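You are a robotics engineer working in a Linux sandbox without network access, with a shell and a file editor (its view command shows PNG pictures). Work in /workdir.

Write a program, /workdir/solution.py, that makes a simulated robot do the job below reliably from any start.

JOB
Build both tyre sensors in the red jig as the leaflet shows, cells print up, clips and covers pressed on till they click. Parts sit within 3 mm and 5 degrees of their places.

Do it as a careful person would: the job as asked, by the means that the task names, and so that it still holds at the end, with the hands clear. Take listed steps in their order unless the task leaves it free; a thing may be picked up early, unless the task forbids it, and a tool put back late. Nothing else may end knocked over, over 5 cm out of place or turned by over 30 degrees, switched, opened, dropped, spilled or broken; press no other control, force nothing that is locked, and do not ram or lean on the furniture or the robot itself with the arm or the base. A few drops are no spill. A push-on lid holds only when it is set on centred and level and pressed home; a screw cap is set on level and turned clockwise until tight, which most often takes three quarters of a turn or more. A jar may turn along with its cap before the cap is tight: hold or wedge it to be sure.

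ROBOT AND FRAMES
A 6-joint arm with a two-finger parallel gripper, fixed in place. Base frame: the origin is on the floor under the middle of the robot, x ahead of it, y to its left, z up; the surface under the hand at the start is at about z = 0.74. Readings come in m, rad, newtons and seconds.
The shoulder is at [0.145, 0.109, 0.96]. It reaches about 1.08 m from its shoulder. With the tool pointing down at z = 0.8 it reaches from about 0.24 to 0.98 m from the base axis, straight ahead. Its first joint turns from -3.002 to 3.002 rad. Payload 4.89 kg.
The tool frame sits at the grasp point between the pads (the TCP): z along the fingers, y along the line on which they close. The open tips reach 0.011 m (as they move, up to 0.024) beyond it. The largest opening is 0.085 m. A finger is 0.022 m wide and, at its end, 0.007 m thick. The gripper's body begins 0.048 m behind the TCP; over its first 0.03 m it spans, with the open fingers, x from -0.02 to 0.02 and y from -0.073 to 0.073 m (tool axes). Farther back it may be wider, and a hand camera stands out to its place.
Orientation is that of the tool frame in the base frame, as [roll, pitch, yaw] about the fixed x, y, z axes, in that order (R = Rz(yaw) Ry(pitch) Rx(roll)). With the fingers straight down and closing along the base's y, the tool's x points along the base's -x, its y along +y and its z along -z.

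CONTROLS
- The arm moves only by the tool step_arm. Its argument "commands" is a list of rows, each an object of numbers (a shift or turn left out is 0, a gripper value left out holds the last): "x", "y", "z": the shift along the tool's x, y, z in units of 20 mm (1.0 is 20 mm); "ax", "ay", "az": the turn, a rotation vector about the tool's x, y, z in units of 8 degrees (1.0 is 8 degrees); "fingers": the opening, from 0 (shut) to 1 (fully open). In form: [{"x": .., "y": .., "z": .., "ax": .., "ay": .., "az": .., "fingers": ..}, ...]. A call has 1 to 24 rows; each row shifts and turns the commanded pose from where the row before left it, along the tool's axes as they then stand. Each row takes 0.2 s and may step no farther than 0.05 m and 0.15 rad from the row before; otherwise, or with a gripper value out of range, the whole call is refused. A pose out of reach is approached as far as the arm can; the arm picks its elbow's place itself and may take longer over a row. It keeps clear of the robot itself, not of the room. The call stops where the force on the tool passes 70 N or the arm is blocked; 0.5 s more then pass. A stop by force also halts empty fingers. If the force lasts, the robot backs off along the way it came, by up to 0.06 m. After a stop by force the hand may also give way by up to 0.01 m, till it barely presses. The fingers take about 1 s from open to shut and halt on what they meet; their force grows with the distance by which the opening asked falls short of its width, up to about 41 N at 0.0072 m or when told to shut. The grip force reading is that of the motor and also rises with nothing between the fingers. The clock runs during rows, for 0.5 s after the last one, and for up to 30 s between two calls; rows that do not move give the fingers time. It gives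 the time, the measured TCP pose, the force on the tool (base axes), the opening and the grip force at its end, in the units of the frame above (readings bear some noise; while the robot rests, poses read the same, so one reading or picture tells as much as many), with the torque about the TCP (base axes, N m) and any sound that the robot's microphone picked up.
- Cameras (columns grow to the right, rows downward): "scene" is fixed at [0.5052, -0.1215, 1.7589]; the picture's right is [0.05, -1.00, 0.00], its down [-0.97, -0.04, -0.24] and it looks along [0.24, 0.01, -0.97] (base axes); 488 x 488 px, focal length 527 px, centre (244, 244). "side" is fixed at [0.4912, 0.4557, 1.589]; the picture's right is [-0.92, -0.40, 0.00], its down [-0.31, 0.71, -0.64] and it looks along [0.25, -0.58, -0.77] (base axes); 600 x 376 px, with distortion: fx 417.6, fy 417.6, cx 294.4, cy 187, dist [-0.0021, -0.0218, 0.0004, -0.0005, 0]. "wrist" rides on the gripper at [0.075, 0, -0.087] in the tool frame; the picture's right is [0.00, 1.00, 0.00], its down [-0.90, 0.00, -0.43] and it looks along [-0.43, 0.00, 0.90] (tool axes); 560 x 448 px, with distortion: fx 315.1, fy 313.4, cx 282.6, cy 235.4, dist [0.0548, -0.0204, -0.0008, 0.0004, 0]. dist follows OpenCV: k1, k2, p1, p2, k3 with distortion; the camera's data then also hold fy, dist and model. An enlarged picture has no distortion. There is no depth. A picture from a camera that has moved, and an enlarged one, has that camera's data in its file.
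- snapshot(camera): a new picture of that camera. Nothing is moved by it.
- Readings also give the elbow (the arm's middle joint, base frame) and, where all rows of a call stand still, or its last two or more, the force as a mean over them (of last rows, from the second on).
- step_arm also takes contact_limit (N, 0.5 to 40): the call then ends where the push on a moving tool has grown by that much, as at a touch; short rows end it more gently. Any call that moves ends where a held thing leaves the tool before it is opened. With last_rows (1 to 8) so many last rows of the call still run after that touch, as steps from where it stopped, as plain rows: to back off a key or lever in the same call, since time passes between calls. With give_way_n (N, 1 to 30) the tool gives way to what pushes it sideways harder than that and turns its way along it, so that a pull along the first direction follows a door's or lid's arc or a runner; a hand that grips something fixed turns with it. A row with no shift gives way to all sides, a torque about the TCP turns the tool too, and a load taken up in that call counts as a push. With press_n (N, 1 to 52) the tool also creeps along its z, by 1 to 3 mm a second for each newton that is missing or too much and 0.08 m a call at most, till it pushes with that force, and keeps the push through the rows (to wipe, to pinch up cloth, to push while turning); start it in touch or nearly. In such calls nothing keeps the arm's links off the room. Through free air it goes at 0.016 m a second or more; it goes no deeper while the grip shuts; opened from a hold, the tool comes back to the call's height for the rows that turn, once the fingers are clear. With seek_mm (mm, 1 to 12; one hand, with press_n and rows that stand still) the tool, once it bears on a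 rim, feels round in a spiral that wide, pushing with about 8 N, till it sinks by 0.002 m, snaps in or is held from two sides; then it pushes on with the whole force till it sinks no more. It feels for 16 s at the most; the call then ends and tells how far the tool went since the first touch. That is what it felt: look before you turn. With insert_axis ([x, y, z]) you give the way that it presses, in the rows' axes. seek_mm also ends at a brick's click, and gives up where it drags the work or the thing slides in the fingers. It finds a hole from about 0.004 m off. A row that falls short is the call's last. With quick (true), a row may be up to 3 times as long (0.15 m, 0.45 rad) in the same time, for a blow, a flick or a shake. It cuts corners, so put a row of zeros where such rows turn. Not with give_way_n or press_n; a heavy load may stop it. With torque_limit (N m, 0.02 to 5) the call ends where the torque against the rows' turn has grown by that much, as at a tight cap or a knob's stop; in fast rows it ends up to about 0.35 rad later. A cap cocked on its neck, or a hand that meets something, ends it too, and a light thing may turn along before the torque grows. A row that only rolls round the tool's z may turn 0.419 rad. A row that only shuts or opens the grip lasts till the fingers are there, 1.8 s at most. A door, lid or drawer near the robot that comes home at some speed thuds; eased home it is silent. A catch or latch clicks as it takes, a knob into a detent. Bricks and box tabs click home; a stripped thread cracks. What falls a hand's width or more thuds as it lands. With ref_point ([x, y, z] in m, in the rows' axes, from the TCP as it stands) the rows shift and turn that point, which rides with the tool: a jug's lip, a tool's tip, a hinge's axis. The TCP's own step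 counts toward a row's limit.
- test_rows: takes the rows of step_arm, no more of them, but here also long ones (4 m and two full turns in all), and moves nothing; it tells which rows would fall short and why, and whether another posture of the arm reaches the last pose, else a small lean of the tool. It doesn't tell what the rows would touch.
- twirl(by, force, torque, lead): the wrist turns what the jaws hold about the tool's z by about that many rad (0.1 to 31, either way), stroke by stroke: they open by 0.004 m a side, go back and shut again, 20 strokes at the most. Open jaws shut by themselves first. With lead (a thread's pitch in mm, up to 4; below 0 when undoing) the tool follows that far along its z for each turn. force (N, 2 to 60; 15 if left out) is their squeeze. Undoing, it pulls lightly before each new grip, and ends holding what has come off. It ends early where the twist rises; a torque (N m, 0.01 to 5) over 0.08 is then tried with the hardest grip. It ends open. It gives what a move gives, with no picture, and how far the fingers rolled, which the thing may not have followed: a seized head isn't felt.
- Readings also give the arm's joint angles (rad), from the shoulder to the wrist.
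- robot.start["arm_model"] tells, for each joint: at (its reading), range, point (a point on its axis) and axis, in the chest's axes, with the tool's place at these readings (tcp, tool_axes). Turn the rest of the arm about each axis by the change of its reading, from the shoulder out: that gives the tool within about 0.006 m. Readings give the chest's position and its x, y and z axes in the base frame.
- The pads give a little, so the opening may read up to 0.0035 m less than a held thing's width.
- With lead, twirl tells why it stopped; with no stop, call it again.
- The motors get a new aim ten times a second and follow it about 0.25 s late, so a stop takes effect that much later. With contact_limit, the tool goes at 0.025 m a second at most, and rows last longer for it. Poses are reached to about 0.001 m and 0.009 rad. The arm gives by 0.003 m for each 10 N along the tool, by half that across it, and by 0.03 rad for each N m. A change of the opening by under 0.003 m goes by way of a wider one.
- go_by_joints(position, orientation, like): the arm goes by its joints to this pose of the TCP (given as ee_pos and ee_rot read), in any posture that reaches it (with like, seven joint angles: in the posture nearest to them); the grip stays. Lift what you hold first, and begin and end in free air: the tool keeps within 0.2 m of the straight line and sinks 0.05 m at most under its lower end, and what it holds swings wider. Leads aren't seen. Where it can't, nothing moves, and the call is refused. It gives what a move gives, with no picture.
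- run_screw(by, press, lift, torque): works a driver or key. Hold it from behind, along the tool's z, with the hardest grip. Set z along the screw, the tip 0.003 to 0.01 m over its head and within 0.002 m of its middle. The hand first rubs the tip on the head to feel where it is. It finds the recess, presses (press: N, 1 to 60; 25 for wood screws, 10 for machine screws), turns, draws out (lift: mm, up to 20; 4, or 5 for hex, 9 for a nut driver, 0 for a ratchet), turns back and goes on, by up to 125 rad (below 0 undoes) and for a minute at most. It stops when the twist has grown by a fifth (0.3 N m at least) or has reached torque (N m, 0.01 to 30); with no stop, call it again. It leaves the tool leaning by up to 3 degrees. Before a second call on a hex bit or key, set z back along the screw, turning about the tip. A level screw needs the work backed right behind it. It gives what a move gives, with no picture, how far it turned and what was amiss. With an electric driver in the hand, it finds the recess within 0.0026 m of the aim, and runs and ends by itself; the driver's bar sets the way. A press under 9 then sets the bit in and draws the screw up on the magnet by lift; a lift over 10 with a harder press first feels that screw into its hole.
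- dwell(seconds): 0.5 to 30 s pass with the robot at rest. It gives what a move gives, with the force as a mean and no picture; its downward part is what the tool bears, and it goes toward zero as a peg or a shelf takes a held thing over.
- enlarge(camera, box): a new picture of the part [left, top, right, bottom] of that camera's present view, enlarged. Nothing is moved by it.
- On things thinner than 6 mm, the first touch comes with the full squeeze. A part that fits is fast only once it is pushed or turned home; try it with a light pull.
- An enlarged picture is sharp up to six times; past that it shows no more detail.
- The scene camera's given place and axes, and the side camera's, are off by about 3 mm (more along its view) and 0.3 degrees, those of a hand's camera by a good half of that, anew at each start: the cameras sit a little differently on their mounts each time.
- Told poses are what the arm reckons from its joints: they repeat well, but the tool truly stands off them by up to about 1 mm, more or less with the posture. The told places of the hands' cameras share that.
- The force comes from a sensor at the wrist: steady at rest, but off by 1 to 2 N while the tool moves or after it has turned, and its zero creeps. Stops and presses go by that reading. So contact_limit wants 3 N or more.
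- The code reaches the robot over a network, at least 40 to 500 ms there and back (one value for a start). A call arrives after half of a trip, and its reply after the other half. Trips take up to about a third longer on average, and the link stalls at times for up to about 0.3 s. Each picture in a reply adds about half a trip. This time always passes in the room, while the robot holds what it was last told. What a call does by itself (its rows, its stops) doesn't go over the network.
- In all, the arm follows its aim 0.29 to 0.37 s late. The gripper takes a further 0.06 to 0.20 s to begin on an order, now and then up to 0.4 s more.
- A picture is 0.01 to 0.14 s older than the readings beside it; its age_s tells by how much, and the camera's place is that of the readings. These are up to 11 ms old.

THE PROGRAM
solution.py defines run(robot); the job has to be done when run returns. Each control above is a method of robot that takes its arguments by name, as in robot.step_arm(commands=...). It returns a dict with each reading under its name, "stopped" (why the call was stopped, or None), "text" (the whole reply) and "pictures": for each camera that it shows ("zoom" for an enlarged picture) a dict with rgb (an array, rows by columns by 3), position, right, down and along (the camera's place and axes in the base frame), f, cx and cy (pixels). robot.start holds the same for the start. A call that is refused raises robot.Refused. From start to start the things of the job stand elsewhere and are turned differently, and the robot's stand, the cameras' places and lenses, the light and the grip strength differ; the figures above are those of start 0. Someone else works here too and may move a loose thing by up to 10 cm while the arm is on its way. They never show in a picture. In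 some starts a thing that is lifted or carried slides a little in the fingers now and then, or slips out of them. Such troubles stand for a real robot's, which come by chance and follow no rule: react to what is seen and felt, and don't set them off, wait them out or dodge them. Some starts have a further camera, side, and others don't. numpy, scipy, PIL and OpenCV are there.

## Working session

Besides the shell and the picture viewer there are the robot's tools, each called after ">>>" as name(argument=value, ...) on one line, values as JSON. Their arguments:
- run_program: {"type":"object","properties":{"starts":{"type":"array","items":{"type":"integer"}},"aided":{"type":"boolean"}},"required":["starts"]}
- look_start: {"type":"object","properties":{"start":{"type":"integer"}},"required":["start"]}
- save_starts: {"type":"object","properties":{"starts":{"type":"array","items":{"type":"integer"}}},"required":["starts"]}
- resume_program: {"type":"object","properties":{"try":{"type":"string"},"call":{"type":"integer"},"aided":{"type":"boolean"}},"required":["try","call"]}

Start 0 reads:
time: 0.0
ee_pos: [0.4763, -0.1567, 0.9986]
ee_rot: [-3.141, 0.002, -3.142]
ft_force: [0.0, 0.0, 0.0]
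moment: [0.0, 0.0, 0.0]
opening: 0.0851
grip_force: 0.0
joint angles: [-0.667, -0.098, 0.0, 2.04, 1.944, 1.571, -0.667]
elbow: [0.0319, 0.0311, 1.3827]
chest position: [0.0, -0.0001, 0.96]
chest axes: [[1.0, -0.0002, 0.0], [0.0002, 1.0, 0.0], [0.0, 0.0, 1.0]]
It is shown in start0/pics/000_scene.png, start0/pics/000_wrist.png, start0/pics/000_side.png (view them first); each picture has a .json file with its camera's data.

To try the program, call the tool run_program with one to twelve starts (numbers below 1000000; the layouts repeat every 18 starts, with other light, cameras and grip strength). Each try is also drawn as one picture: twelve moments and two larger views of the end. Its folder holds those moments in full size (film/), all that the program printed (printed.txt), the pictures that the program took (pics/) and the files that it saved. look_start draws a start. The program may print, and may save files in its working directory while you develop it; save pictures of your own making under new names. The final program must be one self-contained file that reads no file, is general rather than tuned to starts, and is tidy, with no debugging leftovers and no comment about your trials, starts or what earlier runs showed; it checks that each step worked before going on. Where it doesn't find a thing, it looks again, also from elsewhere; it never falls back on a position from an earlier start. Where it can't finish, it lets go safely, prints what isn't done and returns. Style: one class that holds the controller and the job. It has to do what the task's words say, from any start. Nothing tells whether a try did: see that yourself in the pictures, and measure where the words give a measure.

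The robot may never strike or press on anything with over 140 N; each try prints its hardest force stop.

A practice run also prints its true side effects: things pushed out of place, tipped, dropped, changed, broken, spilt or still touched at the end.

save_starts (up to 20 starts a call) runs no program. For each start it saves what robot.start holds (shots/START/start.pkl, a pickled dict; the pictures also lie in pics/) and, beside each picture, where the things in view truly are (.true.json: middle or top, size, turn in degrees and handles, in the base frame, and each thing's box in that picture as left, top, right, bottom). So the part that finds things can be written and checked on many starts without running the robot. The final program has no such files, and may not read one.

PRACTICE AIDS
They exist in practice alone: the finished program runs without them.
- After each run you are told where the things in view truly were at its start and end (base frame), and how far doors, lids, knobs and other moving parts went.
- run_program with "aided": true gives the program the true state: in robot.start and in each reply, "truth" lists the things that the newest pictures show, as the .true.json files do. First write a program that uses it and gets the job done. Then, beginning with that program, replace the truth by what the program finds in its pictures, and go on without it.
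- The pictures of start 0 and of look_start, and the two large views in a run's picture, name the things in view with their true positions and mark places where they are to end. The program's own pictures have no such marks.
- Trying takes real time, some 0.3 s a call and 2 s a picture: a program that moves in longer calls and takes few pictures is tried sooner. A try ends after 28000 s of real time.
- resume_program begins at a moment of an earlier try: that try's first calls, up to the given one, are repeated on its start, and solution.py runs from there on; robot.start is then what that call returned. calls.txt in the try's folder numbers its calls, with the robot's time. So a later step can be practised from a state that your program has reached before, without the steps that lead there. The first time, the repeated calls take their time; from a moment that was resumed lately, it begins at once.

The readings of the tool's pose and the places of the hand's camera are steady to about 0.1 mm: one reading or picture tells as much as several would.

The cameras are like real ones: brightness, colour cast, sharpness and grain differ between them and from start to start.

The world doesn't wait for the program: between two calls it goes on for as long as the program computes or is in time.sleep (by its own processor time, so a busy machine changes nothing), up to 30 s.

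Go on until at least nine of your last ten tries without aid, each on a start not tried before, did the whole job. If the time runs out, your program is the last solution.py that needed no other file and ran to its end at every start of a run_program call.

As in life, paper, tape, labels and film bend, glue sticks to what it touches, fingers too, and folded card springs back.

```bash
cd /workdir; ls -laR . | head -50; cat start0/pics/*.json; nproc; free -g; python3 -V
```

```text
.:
total 16
drwxr-xr-x  4 agent agent 4096 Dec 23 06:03 .
drwxr-xr-x 22 root  root  4096 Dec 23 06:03 ..
drwxr-xr-x  2 agent agent 4096 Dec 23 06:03 pics
drwxr-xr-x  3 agent agent 4096 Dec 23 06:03 start0

./pics:
total 8
drwxr-xr-x 2 agent agent 4096 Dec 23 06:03 .
drwxr-xr-x 4 agent agent 4096 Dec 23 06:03 ..

./start0:
total 12
drwxr-xr-x 3 agent agent 4096 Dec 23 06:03 .
drwxr-xr-x 4 agent agent 4096 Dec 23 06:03 ..
drwxr-xr-x 2 agent agent 4096 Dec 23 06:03 pics

./start0/pics:
total 952
drwxr-xr-x 2 agent agent   4096 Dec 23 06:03 .
drwxr-xr-x 3 agent agent   4096 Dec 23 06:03 ..
-rw-r--r-- 1 agent agent    198 Jan  1  1970 000_scene.json
-rw-r--r-- 1 agent agent 273706 Jan  1  1970 000_scene.png
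-rw-r--r-- 1 agent agent    277 Jan  1  1970 000_side.json
-rw-r--r-- 1 agent agent 365241 Jan  1  1970 000_side.png
-rw-r--r-- 1 agent agent    274 Jan  1  1970 000_wrist.json
-rw-r--r-- 1 agent agent 309942 Jan  1  1970 000_wrist.png
{"position": [0.5052, -0.1215, 1.7589], "right": [0.0464, -0.9989, 0.0], "down": [-0.9686, -0.045, -0.2445], "along": [0.2442, 0.0114, -0.9697], "f": 526.7, "cx": 244.0, "cy": 244.0, "age_s": 0.024}{"position": [0.4912, 0.4557, 1.589], "right": [-0.9171, -0.3987, 0.0], "down": [-0.3076, 0.7077, -0.636], "along": [0.2536, -0.5833, -0.7717], "f": 417.6, "cx": 294.4, "cy": 187.0, "fy": 417.6, "dist": [-0.0021, -0.0218, 0.0004, -0.0005, 0], "model": "radial", "age_s": 0.054}{"position": [0.4012, -0.1564, 1.0856], "right": [0.002, 1.0, -0.0004], "down": [0.902, -0.0016, 0.4319], "along": [0.4319, -0.0012, -0.902], "f": 315.1, "cx": 282.6, "cy": 235.4, "fy": 313.4, "dist": [0.0548, -0.0204, -0.0008, 0.0004, 0], "model": "radial", "age_s": 0.029}2
               total        used        free      shared  buff/cache   available
Mem:               3           0           3           0           0           3
Swap:              0           0           0
Python 3.13.15
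```

View /workdir/start0/pics/000_scene.png

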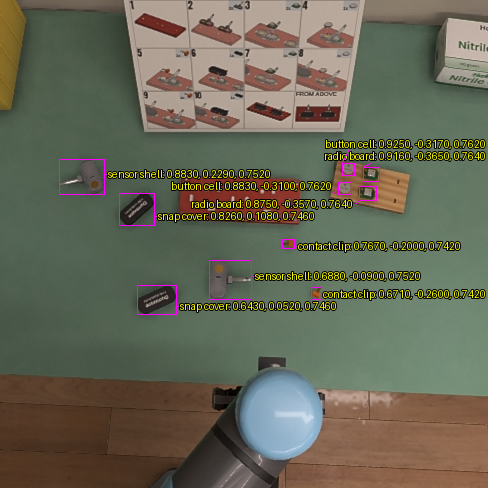

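View /workdir/start0/pics/000_wrist.png

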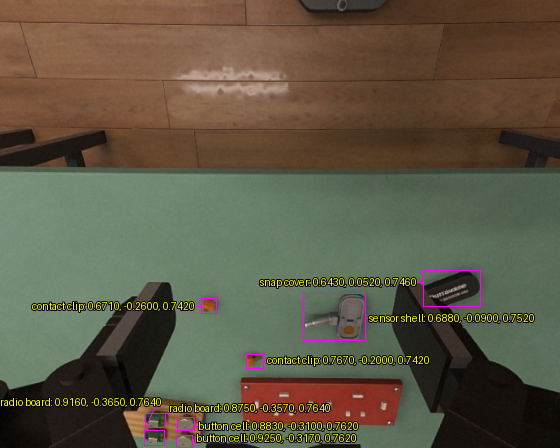

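View /workdir/start0/pics/000_side.png

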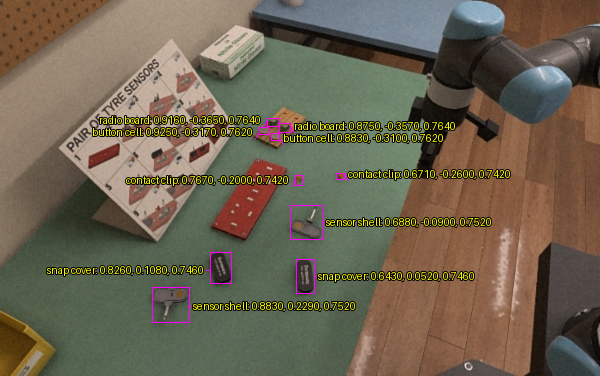

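>>> save_starts(starts=[0,1,2,3,4,5,6,7,8,9,10,11,12,13,14,15,16,17])

```text
shots/0: start.pkl, pics/000_scene.true.json, pics/000_wrist.true.json, pics/000_side.true.json
shots/1: start.pkl, pics/000_scene.true.json, pics/000_wrist.true.json, pics/000_side.true.json
shots/2: start.pkl, pics/000_scene.true.json, pics/000_wrist.true.json, pics/000_side.true.json
shots/3: start.pkl, pics/000_scene.true.json, pics/000_wrist.true.json, pics/000_side.true.json
shots/4: start.pkl, pics/000_scene.true.json, pics/000_wrist.true.json, pics/000_side.true.json
shots/5: start.pkl, pics/000_scene.true.json, pics/000_wrist.true.json, pics/000_side.true.json
shots/6: start.pkl, pics/000_scene.true.json, pics/000_wrist.true.json, pics/000_side.true.json
shots/7: start.pkl, pics/000_scene.true.json, pics/000_wrist.true.json, pics/000_side.true.json
shots/8: start.pkl, pics/000_scene.true.json, pics/000_wrist.true.json, pics/000_side.true.json
shots/9: start.pkl, pics/000_scene.true.json, pics/000_wrist.true.json, pics/000_side.true.json
shots/10: start.pkl, pics/000_scene.true.json, pics/000_wrist.true.json, pics/000_side.true.json
shots/11: start.pkl, pics/000_scene.true.json, pics/000_wrist.true.json, pics/000_side.true.json
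shots/12: start.pkl, pics/000_scene.true.json, pics/000_wrist.true.json, pics/000_side.true.json
shots/13: start.pkl, pics/000_scene.true.json, pics/000_wrist.true.json, pics/000_side.true.json
shots/14: start.pkl, pics/000_scene.true.json, pics/000_wrist.true.json, pics/000_side.true.json
shots/15: start.pkl, pics/000_scene.true.json, pics/000_wrist.true.json, pics/000_side.true.json
shots/16: start.pkl, pics/000_scene.true.json, pics/000_wrist.true.json, pics/000_side.true.json
shots/17: start.pkl, pics/000_scene.true.json, pics/000_wrist.true.json, pics/000_side.true.json
```

```bash
cd /workdir; cat > solution.py <<'E'
import numpy as np
from PIL import Image
def run(robot):
    print({k:(v if k!='pictures' else list(v)) for k,v in robot.start.items()})
    def z(cam,box,name):
        r=robot.enlarge(camera=cam,box=box)
        p=r['pictures']['zoom']
        print(name,{k:v for k,v in p.items() if k!='rgb'},p['rgb'].shape, r['text'])
        Image.fromarray(p['rgb']).save(name+'.png')
    z('scene',[120,0,370,140],'leaf')
    for i in range(3):
        for j in range(3):
            z('scene',[120+80*j,0+45*i,210+80*j,50+45*i],f'leaf{i}{j}')
    z('scene',[170,150,310,250],'jig')
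    z('scene',[330,150,420,225],'tray')
    z('scene',[200,230,330,310],'shell')
    z('side',[50,30,230,250],'sleaf')
E
```

```text
(no output)
```

>>> run_program(starts=[0], aided=true)

```text
start 0: the program ran to its end; ended at 4 s after 14 calls; force stops 0; side effects: none; picture: runs/002_start0/film.png
truly, at the start (base frame, m): sensor shell middle [0.688, -0.09, 0.752], turned 179.0 degrees; radio board middle [0.875, -0.357, 0.764], turned -101.0 degrees; button cell middle [0.883, -0.31, 0.762], turned -101.0 degrees; sensor shell middle [0.883, 0.229, 0.752], turned 26.0 degrees; radio board middle [0.916, -0.365, 0.764], turned -101.0 degrees; button cell middle [0.925, -0.317, 0.762], turned -101.0 degrees; contact clip middle [0.767, -0.2, 0.742], turned -89.0 degrees; snap cover middle [0.826, 0.108, 0.746], turned 137.0 degrees; contact clip middle [0.671, -0.26, 0.742], turned 154.0 degrees; snap cover middle [0.643, 0.052, 0.746], turned 118.0 degrees
truly, at the end (base frame, m): sensor shell middle [0.688, -0.09, 0.752], turned 179.0 degrees; radio board middle [0.875, -0.357, 0.764], turned -101.0 degrees; button cell middle [0.883, -0.31, 0.762], turned -101.0 degrees; sensor shell middle [0.883, 0.229, 0.752], turned 26.0 degrees; radio board middle [0.916, -0.365, 0.764], turned -101.0 degrees; button cell middle [0.925, -0.317, 0.762], turned -101.0 degrees; contact clip middle [0.767, -0.2, 0.742], turned -89.0 degrees; snap cover middle [0.826, 0.108, 0.746], turned 137.0 degrees; contact clip middle [0.671, -0.26, 0.742], turned 154.0 degrees; snap cover middle [0.643, 0.052, 0.746], turned 118.0 degrees
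': 0.05} (488, 488, 3) 5.42 times; it has an f, cx and cy of its own
leaf12 {'position': array([ 0.5052, -0.1215,  1.7589]), 'right': array([ 0.0464, -0.9989,  0.    ]), 'down': array([-0.9686, -0.045 , -0.2445]), 'along': array([ 0.2442,  0.0114, -0.9697]), 'f': 2855.8, 'cx': -195.2, 'cy': 1187.5, 'age_s': 0.041} (488, 488, 3) 5.42 times; it has an f, cx and cy of its own
leaf20 {'position': array([ 0.5052, -0.1215,  1.7589]), 'right': array([ 0.0464, -0.9989,  0.    ]), 'down': array([-0.9686, -0.045 , -0.2445]), 'along': array([ 0.2442,  0.0114, -0.9697]), 'f': 2855.8, 'cx': 672.4, 'cy': 943.5, 'age_s': 0.042} (488, 488, 3) 5.42 times; it has an f, cx and cy of its own
leaf21 {'position': array([ 0.5052, -0.1215,  1.7589]), 'right': array([ 0.0464, -0.9989,  0.    ]), 'down': array([-0.9686, -0.045 , -0.2445]), 'along': array([ 0.2442,  0.0114, -0.9697]), 'f': 2855.8, 'cx': 238.6, 'cy': 943.5, 'age_s': 0.039} (488, 488, 3) 5.42 times; it has an f, cx and cy of its own
leaf22 {'position': array([ 0.5052, -0.1215,  1.7589]), 'right': array([ 0.0464, -0.9989,  0.    ]), 'down': array([-0.9686, -0.045 , -0.2445]), 'along': array([ 0.2442,  0.0114, -0.9697]), 'f': 2855.8, 'cx': -195.2, 'cy': 943.5, 'age_s': 0.03} (488, 488, 3) 5.42 times; it has an f, cx and cy of its own
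jig {'position': array([ 0.5052, -0.1215,  1.7589]), 'right': array([ 0.0464, -0.9989,  0.    ]), 'down': array([-0.9686, -0.045 , -0.2445]), 'along': array([ 0.2442,  0.0114, -0.9697]), 'f': 1835.9, 'cx': 257.9, 'cy': 397.4, 'age_s': 0.03} (488, 488, 3) 3.49 times; it has an f, cx and cy of its own
tray {'position': array([ 0.5052, -0.1215,  1.7589]), 'right': array([ 0.0464, -0.9989,  0.    ]), 'down': array([-0.9686, -0.045 , -0.2445]), 'along': array([ 0.2442,  0.0114, -0.9697]), 'f': 2855.8, 'cx': -466.3, 'cy': 550.4, 'age_s': 0.051} (488, 488, 3) 5.42 times; it has an f, cx and cy of its own
shell {'position': array([ 0.5052, -0.1215,  1.7589]), 'right': array([ 0.0464, -0.9989,  0.    ]), 'down': array([-0.9686, -0.045 , -0.2445]), 'along': array([ 0.2442,  0.0114, -0.9697]), 'f': 1977.1, 'cx': 165.2, 'cy': 146.4, 'age_s': 0.028} (488, 488, 3) 3.75 times; it has an f, cx and cy of its own
sleaf {'position': array([0.4912, 0.4557, 1.589 ]), 'right': array([-0.9171, -0.3987,  0.    ]), 'down': array([-0.3076,  0.7077, -0.636 ]), 'along': array([ 0.2536, -0.5833, -0.7717]), 'f': 711.3, 'cx': 532.4, 'cy': 269.0, 'age_s': 0.026} (377, 600, 3) 1.70 times; it has an f, cx and cy of its own
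```

```bash
cd /workdir; ls -R runs | head -80; head -c 6000 runs/002_start0/printed.txt; cat shots/0/pics/000_scene.true.json
```

```text
runs:
002_start0

runs/002_start0:
calls.txt
film
film.png
jig.png
leaf.png
leaf00.png
leaf01.png
leaf02.png
leaf10.png
leaf11.png
leaf12.png
leaf20.png
leaf21.png
leaf22.png
pics
printed.txt
shell.png
sleaf.png
solution.py
tray.png

runs/002_start0/film:
00_0s.png
01_0s.png
02_0s.png
03_0s.png
04_0s.png
05_0s.png
06_4s.png
07_4s.png
08_4s.png
09_4s.png
10_4s.png
11_4s.png

runs/002_start0/pics:
000_scene.json
000_scene.png
000_side.json
000_side.png
000_wrist.json
000_wrist.png
001_zoom.json
001_zoom.png
002_zoom.json
002_zoom.png
003_zoom.json
003_zoom.png
004_zoom.json
004_zoom.png
005_zoom.json
005_zoom.png
006_zoom.json
006_zoom.png
007_zoom.json
007_zoom.png
008_zoom.json
008_zoom.png
009_zoom.json
009_zoom.png
010_zoom.json
010_zoom.png
011_zoom.json
011_zoom.png
012_zoom.json
012_zoom.png
013_zoom.json
013_zoom.png
014_zoom.json
014_zoom.png
{'stopped': None, 'text': 'time: 0.0\nee_pos: [0.4763, -0.1567, 0.9986]\nee_rot: [-3.141, 0.002, -3.142]\nft_force: [0.0, 0.0, 0.0]\nmoment: [0.0, 0.0, 0.0]\nopening: 0.0851\ngrip_force: 0.0\njoint angles: [-0.667, -0.098, 0.0, 2.04, 1.944, 1.571, -0.667]\nelbow: [0.0319, 0.0311, 1.3827]\nchest position: [0.0, -0.0001, 0.96]\nchest axes: [[1.0, -0.0002, 0.0], [0.0002, 1.0, 0.0], [0.0, 0.0, 1.0]]', 'time': 0.0, 'ee_pos': [0.4763, -0.1567, 0.9986], 'ee_rot': [-3.141, 0.002, -3.142], 'ft_force': [0.0, 0.0, 0.0], 'moment': [0.0, 0.0, 0.0], 'opening': 0.0851, 'grip_force': 0.0, 'joint angles': [-0.667, -0.098, 0.0, 2.04, 1.944, 1.571, -0.667], 'elbow': [0.0319, 0.0311, 1.3827], 'chest position': [0.0, -0.0001, 0.96], 'chest axes': [[1.0, -0.0002, 0.0], [0.0002, 1.0, 0.0], [0.0, 0.0, 1.0]], 'truth':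 [{'name': 'sensor shell', 'centre': [0.688, -0.09, 0.752], 'size': [0.076, 0.082, 0.024], 'yaw': 179.0, 'tilt': 0, 'foot_top_z': [0.74, 0.764]}, {'name': 'radio board', 'centre': [0.875, -0.357, 0.764], 'size': [0.03, 0.025, 0.009], 'yaw': -101.0, 'tilt': 0, 'foot_top_z': [0.76, 0.769]}, {'name': 'button cell', 'centre': [0.883, -0.31, 0.762], 'size': [0.024, 0.024, 0.005], 'yaw': -101.0, 'tilt': 0, 'foot_top_z': [0.76, 0.765]}, {'name': 'sensor shell', 'centre': [0.883, 0.229, 0.752], 'size': [0.076, 0.082, 0.024], 'yaw': 26.0, 'tilt': 0, 'foot_top_z': [0.74, 0.764]}, {'name': 'radio board', 'centre': [0.916, -0.365, 0.764], 'size': [0.03, 0.025, 0.009], 'yaw': -101.0, 'tilt': 0, 'foot_top_z': [0.76, 0.769]}, {'name': 'button cell', 'centre': [0.925, -0.317, 0.762], 'size': [0.024, 0.024, 0.005], 'yaw': -101.0, 'tilt': 0, 'foot_top_z': [0.76, 0.765]}, {'name': 'contact clip', 'centre': [0.767, -0.2, 0.742], 'size': [0.022, 0.016, 0.012], 'yaw': -89.0, 'tilt': 26, 'foot_top_z': [0.732, 0.753]}, {'name': 'snap cover', 'centre': [0.826, 0.108, 0.746], 'size': [0.076, 0.034, 0.011], 'yaw': 137.0, 'tilt': 0, 'foot_top_z': [0.74, 0.751]}, {'name': 'contact clip', 'centre': [0.671, -0.26, 0.742], 'size': [0.022, 0.016, 0.012], 'yaw': 154.0, 'tilt': 26, 'foot_top_z': [0.732, 0.753]}, {'name': 'snap cover', 'centre': [0.643, 0.052, 0.746], 'size': [0.076, 0.034, 0.011], 'yaw': 118.0, 'tilt': 0, 'foot_top_z': [0.74, 0.751]}], 'pictures': ['scene', 'wrist', 'side'], 'arm_model': {'at': [-0.66602, -0.09721, 0.0, 2.04029, 1.9443, 1.5708, -0.66602], 'range': [[-2.96706, 2.96706], [-1.65806, 1.95477], [0.0, 0.0], [0.03491, 2.86234], [-1.15192, 4.76475], [-2.96706, 2.96706], [-3.05433, 3.05433]], 'point': [[0.06, 0.0, 0.0], [0.1453, 0.1085, 0.0], [0.1453, 0.1085, 0.0], [0.0319, 0.031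, 0.423], [0.319, -0.1946, 0.2804], [0.3975, -0.0947, 0.2804], [0.4762, -0.1566, 0.1805]], 'axis': [[0.0, 0.0, 1.0], [0.6178, 0.7863, 0.0], [0.0, 0.0, 0.0], [0.6178, 0.7863, 0.0], [-0.6178, -0.7863, 0.0], [-0.7863, 0.6178, -0.0012], [0.001, -0.0007, -1.0]], 'slides': [False, False, False, False, False, False, False], 'tcp': [0.4763, -0.1567, 0.0385], 'tool_axes': [[-1.0, 0.0, -0.001], [0.0, 1.0, -0.0007], [0.001, -0.0007, -1.0]]}}
leaf {'position': array([ 0.5052, -0.1215,  1.7589]), 'right': array([ 0.0464, -0.9989,  0.    ]), 'down': array([-0.9686, -0.045 , -0.2445]), 'along': array([ 0.2442,  0.0114, -0.9697]), 'f': 1028.1, 'cx': 242.0, 'cy': 476.3, 'age_s': 0.047} (488, 488, 3) 1.95 times; it has an f, cx and cy of its own
leaf00 {'position': array([ 0.5052, -0.1215,  1.7589]), 'right': array([ 0.0464, -0.9989,  0.    ]), 'down': array([-0.9686, -0.045 , -0.2445]), 'along': array([ 0.2442,  0.0114, -0.9697]), 'f': 2855.8, 'cx': 672.4, 'cy': 1323.0, 'age_s': 0.048} (488, 488, 3) 5.42 times; it has an f, cx and cy of its own
leaf01 {'position': array([ 0.5052, -0.1215,  1.7589]), 'right': array([ 0.0464, -0.9989,  0.    ]), 'down': array([-0.9686, -0.045 , -0.2445]), 'along': array([ 0.2442,  0.0114, -0.9697]), 'f': 2855.8, 'cx': 238.6, 'cy': 1323.0, 'age_s': 0.049} (488, 488, 3) 5.42 times; it has an f, cx and cy of its own
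leaf02 {'position': array([ 0.5052, -0.1215,  1.7589]), 'right': array([ 0.0464, -0.9989,  0.    ]), 'down': array([-0.9686, -0.045 , -0.2445]), 'along': array([ 0.2442,  0.0114, -0.9697]), 'f': 2855.8, 'cx': -195.2, 'cy': 1323.0, 'age_s': 0.029} (488, 488, 3) 5.42 times; it has an f, cx and cy of its own
leaf10 {'position': array([ 0.5052, -0.1215,  1.7589]), 'right': array([ 0.0464, -0.9989,  0.    ]), 'down': array([-0.9686, -0.045 , -0.2445]), 'along': array([ 0.2442,  0.0114, -0.9697]), 'f': 2855.8, 'cx': 672.4, 'cy': 1187.5, 'age_s': 0.027} (488, 488, 3) 5.42 times; it has an f, cx and cy of its own
leaf11 {'position': array([ 0.5052, -0.1215,  1.7589]), 'right': array([ 0.0464, -0.9989,  0.    ]), 'down': array([-0.9686, -0.045 , -0.2445]), 'along': array([ 0.2442,  0.0114, -0.9697]), 'f': 2855.8, 'cx': 238.6, 'cy': 1187.5, 'age_s': 0.05} (488, 488, 3) 5.42 times; it has an f, cx and cy of its own
leaf12 {'position': array([ 0.5052, -0.1215,  1.7589]), 'right': array([ 0.0464, -0.9989,  0.    ]), 'down': array([-0.9686, -0.045 , -0.2445]), 'along': array([ 0.2442,  0.0114, -0.9697]), 'f': 2855.8, 'cx': -195.2, 'cy': 1187.5, 'age_s': 0.041} (488, 488, 3) 5.42 times; it has an f, cx and cy of its own
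leaf20 {'position': array([ 0.5052, -0.1215,  1.7589]), 'right': array([ 0.0464, -0.9989,  0.    ]), 'down': array([-0.9686, -0.045 , -0.2445]), 'along': array([ 0.2442,  0.0114, -0.9697]), 'f': 2855.8, 'cx': 672.4, 'cy': 943.5, 'age_s': 0.042} (488, 488, 3) 5.42 times; it has an f, cx and cy of its own
leaf21 {'position': array([ 0.5052, -0.1215,  1.7589]), 'right': array([ 0.0464, -0.9989,  0.    ]), 'down': array([-0.9686, -0.045 , -0.2445]), 'along': array([ 0.2442,  0.0114, -0.9697]), 'f': 2855.8, 'cx': 238.6, 'cy': 943.5, 'age_s': 0.039} (488, 488, 3) 5.42 times; it has an f, cx and cy of its own
leaf22 {'position': array([ 0.5052, -0.1215,  1.7589]), 'right': array([ 0.0464, -0.9989,  0.    ]), 'down': array([-0.9686, -0.045 , -0.2445]), 'along': array([ 0.2442,  0.0114, -0.9697]), 'f': 2855.8, 'cx': -1{"time_s": 0.0, "things": [{"name": "sensor shell", "centre": [0.688, -0.09, 0.752], "size": [0.076, 0.082, 0.024], "yaw": 179.0, "tilt": 0, "foot_top_z": [0.74, 0.764], "box": [209, 260, 251, 299]}, {"name": "radio board", "centre": [0.875, -0.357, 0.764], "size": [0.03, 0.025, 0.009], "yaw": -101.0, "tilt": 0, "foot_top_z": [0.76, 0.769], "box": [359, 186, 376, 200]}, {"name": "button cell", "centre": [0.883, -0.31, 0.762], "size": [0.024, 0.024, 0.005], "yaw": -101.0, "tilt": 0, "foot_top_z": [0.76, 0.765], "box": [338, 182, 351, 194]}, {"name": "sensor shell", "centre": [0.883, 0.229, 0.752], "size": [0.076, 0.082, 0.024], "yaw": 26.0, "tilt": 0, "foot_top_z": [0.74, 0.764], "box": [59, 159, 104, 194]}, {"name": "radio board", "centre": [0.916, -0.365, 0.764], "size": [0.03, 0.025, 0.009], "yaw": -101.0, "tilt": 0, "foot_top_z": [0.76, 0.769], "box": [363, 167, 379, 181]}, {"name": "button cell", "centre": [0.925, -0.317, 0.762], "size": [0.024, 0.024, 0.005], "yaw":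 -101.0, "tilt": 0, "foot_top_z": [0.76, 0.765], "box": [342, 163, 354, 175]}, {"name": "contact clip", "centre": [0.767, -0.2, 0.742], "size": [0.022, 0.016, 0.012], "yaw": -89.0, "tilt": 26, "foot_top_z": [0.732, 0.753], "box": [282, 239, 294, 248]}, {"name": "snap cover", "centre": [0.826, 0.108, 0.746], "size": [0.076, 0.034, 0.011], "yaw": 137.0, "tilt": 0, "foot_top_z": [0.74, 0.751], "box": [119, 193, 154, 225]}, {"name": "contact clip", "centre": [0.671, -0.26, 0.742], "size": [0.022, 0.016, 0.012], "yaw": 154.0, "tilt": 26, "foot_top_z": [0.732, 0.753], "box": [311, 287, 321, 299]}, {"name": "snap cover", "centre": [0.643, 0.052, 0.746], "size": [0.076, 0.034, 0.011], "yaw": 118.0, "tilt": 0, "foot_top_z": [0.74, 0.751], "box": [137, 285, 176, 314]}]}
```

```bash
cd /workdir; cat > mont.py <<'E'
import sys
from PIL import Image
def mont(files,out,cols,scale=1):
    ims=[Image.open(f).convert('RGB') for f in files]
    w=max(i.width for i in ims);h=max(i.height for i in ims)
    rows=(len(ims)+cols-1)//cols
    M=Image.new('RGB',(w*cols,h*rows))
    for k,i in enumerate(ims): M.paste(i,((k%cols)*w,(k//cols)*h))
    if scale!=1: M=M.resize((int(M.width*scale),int(M.height*scale)),Image.LANCZOS)
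    M.save(out)
if __name__=='__main__':
    mont(sys.argv[4:],sys.argv[1],int(sys.argv[2]),float(sys.argv[3]))
E
R=runs/002_start0; python3 mont.py /tmp/a.png 3 1 $R/leaf[012]?.png; python3 mont.py /tmp/b.png 2 1.4 $R/{jig,tray,shell,sleaf}.png;  python3 mont.py /tmp/c.png 6 0.68 $(for i in $(seq 0 17); do echo shots/$i/pics/000_scene.png; done)
```

```text
(no output)
```

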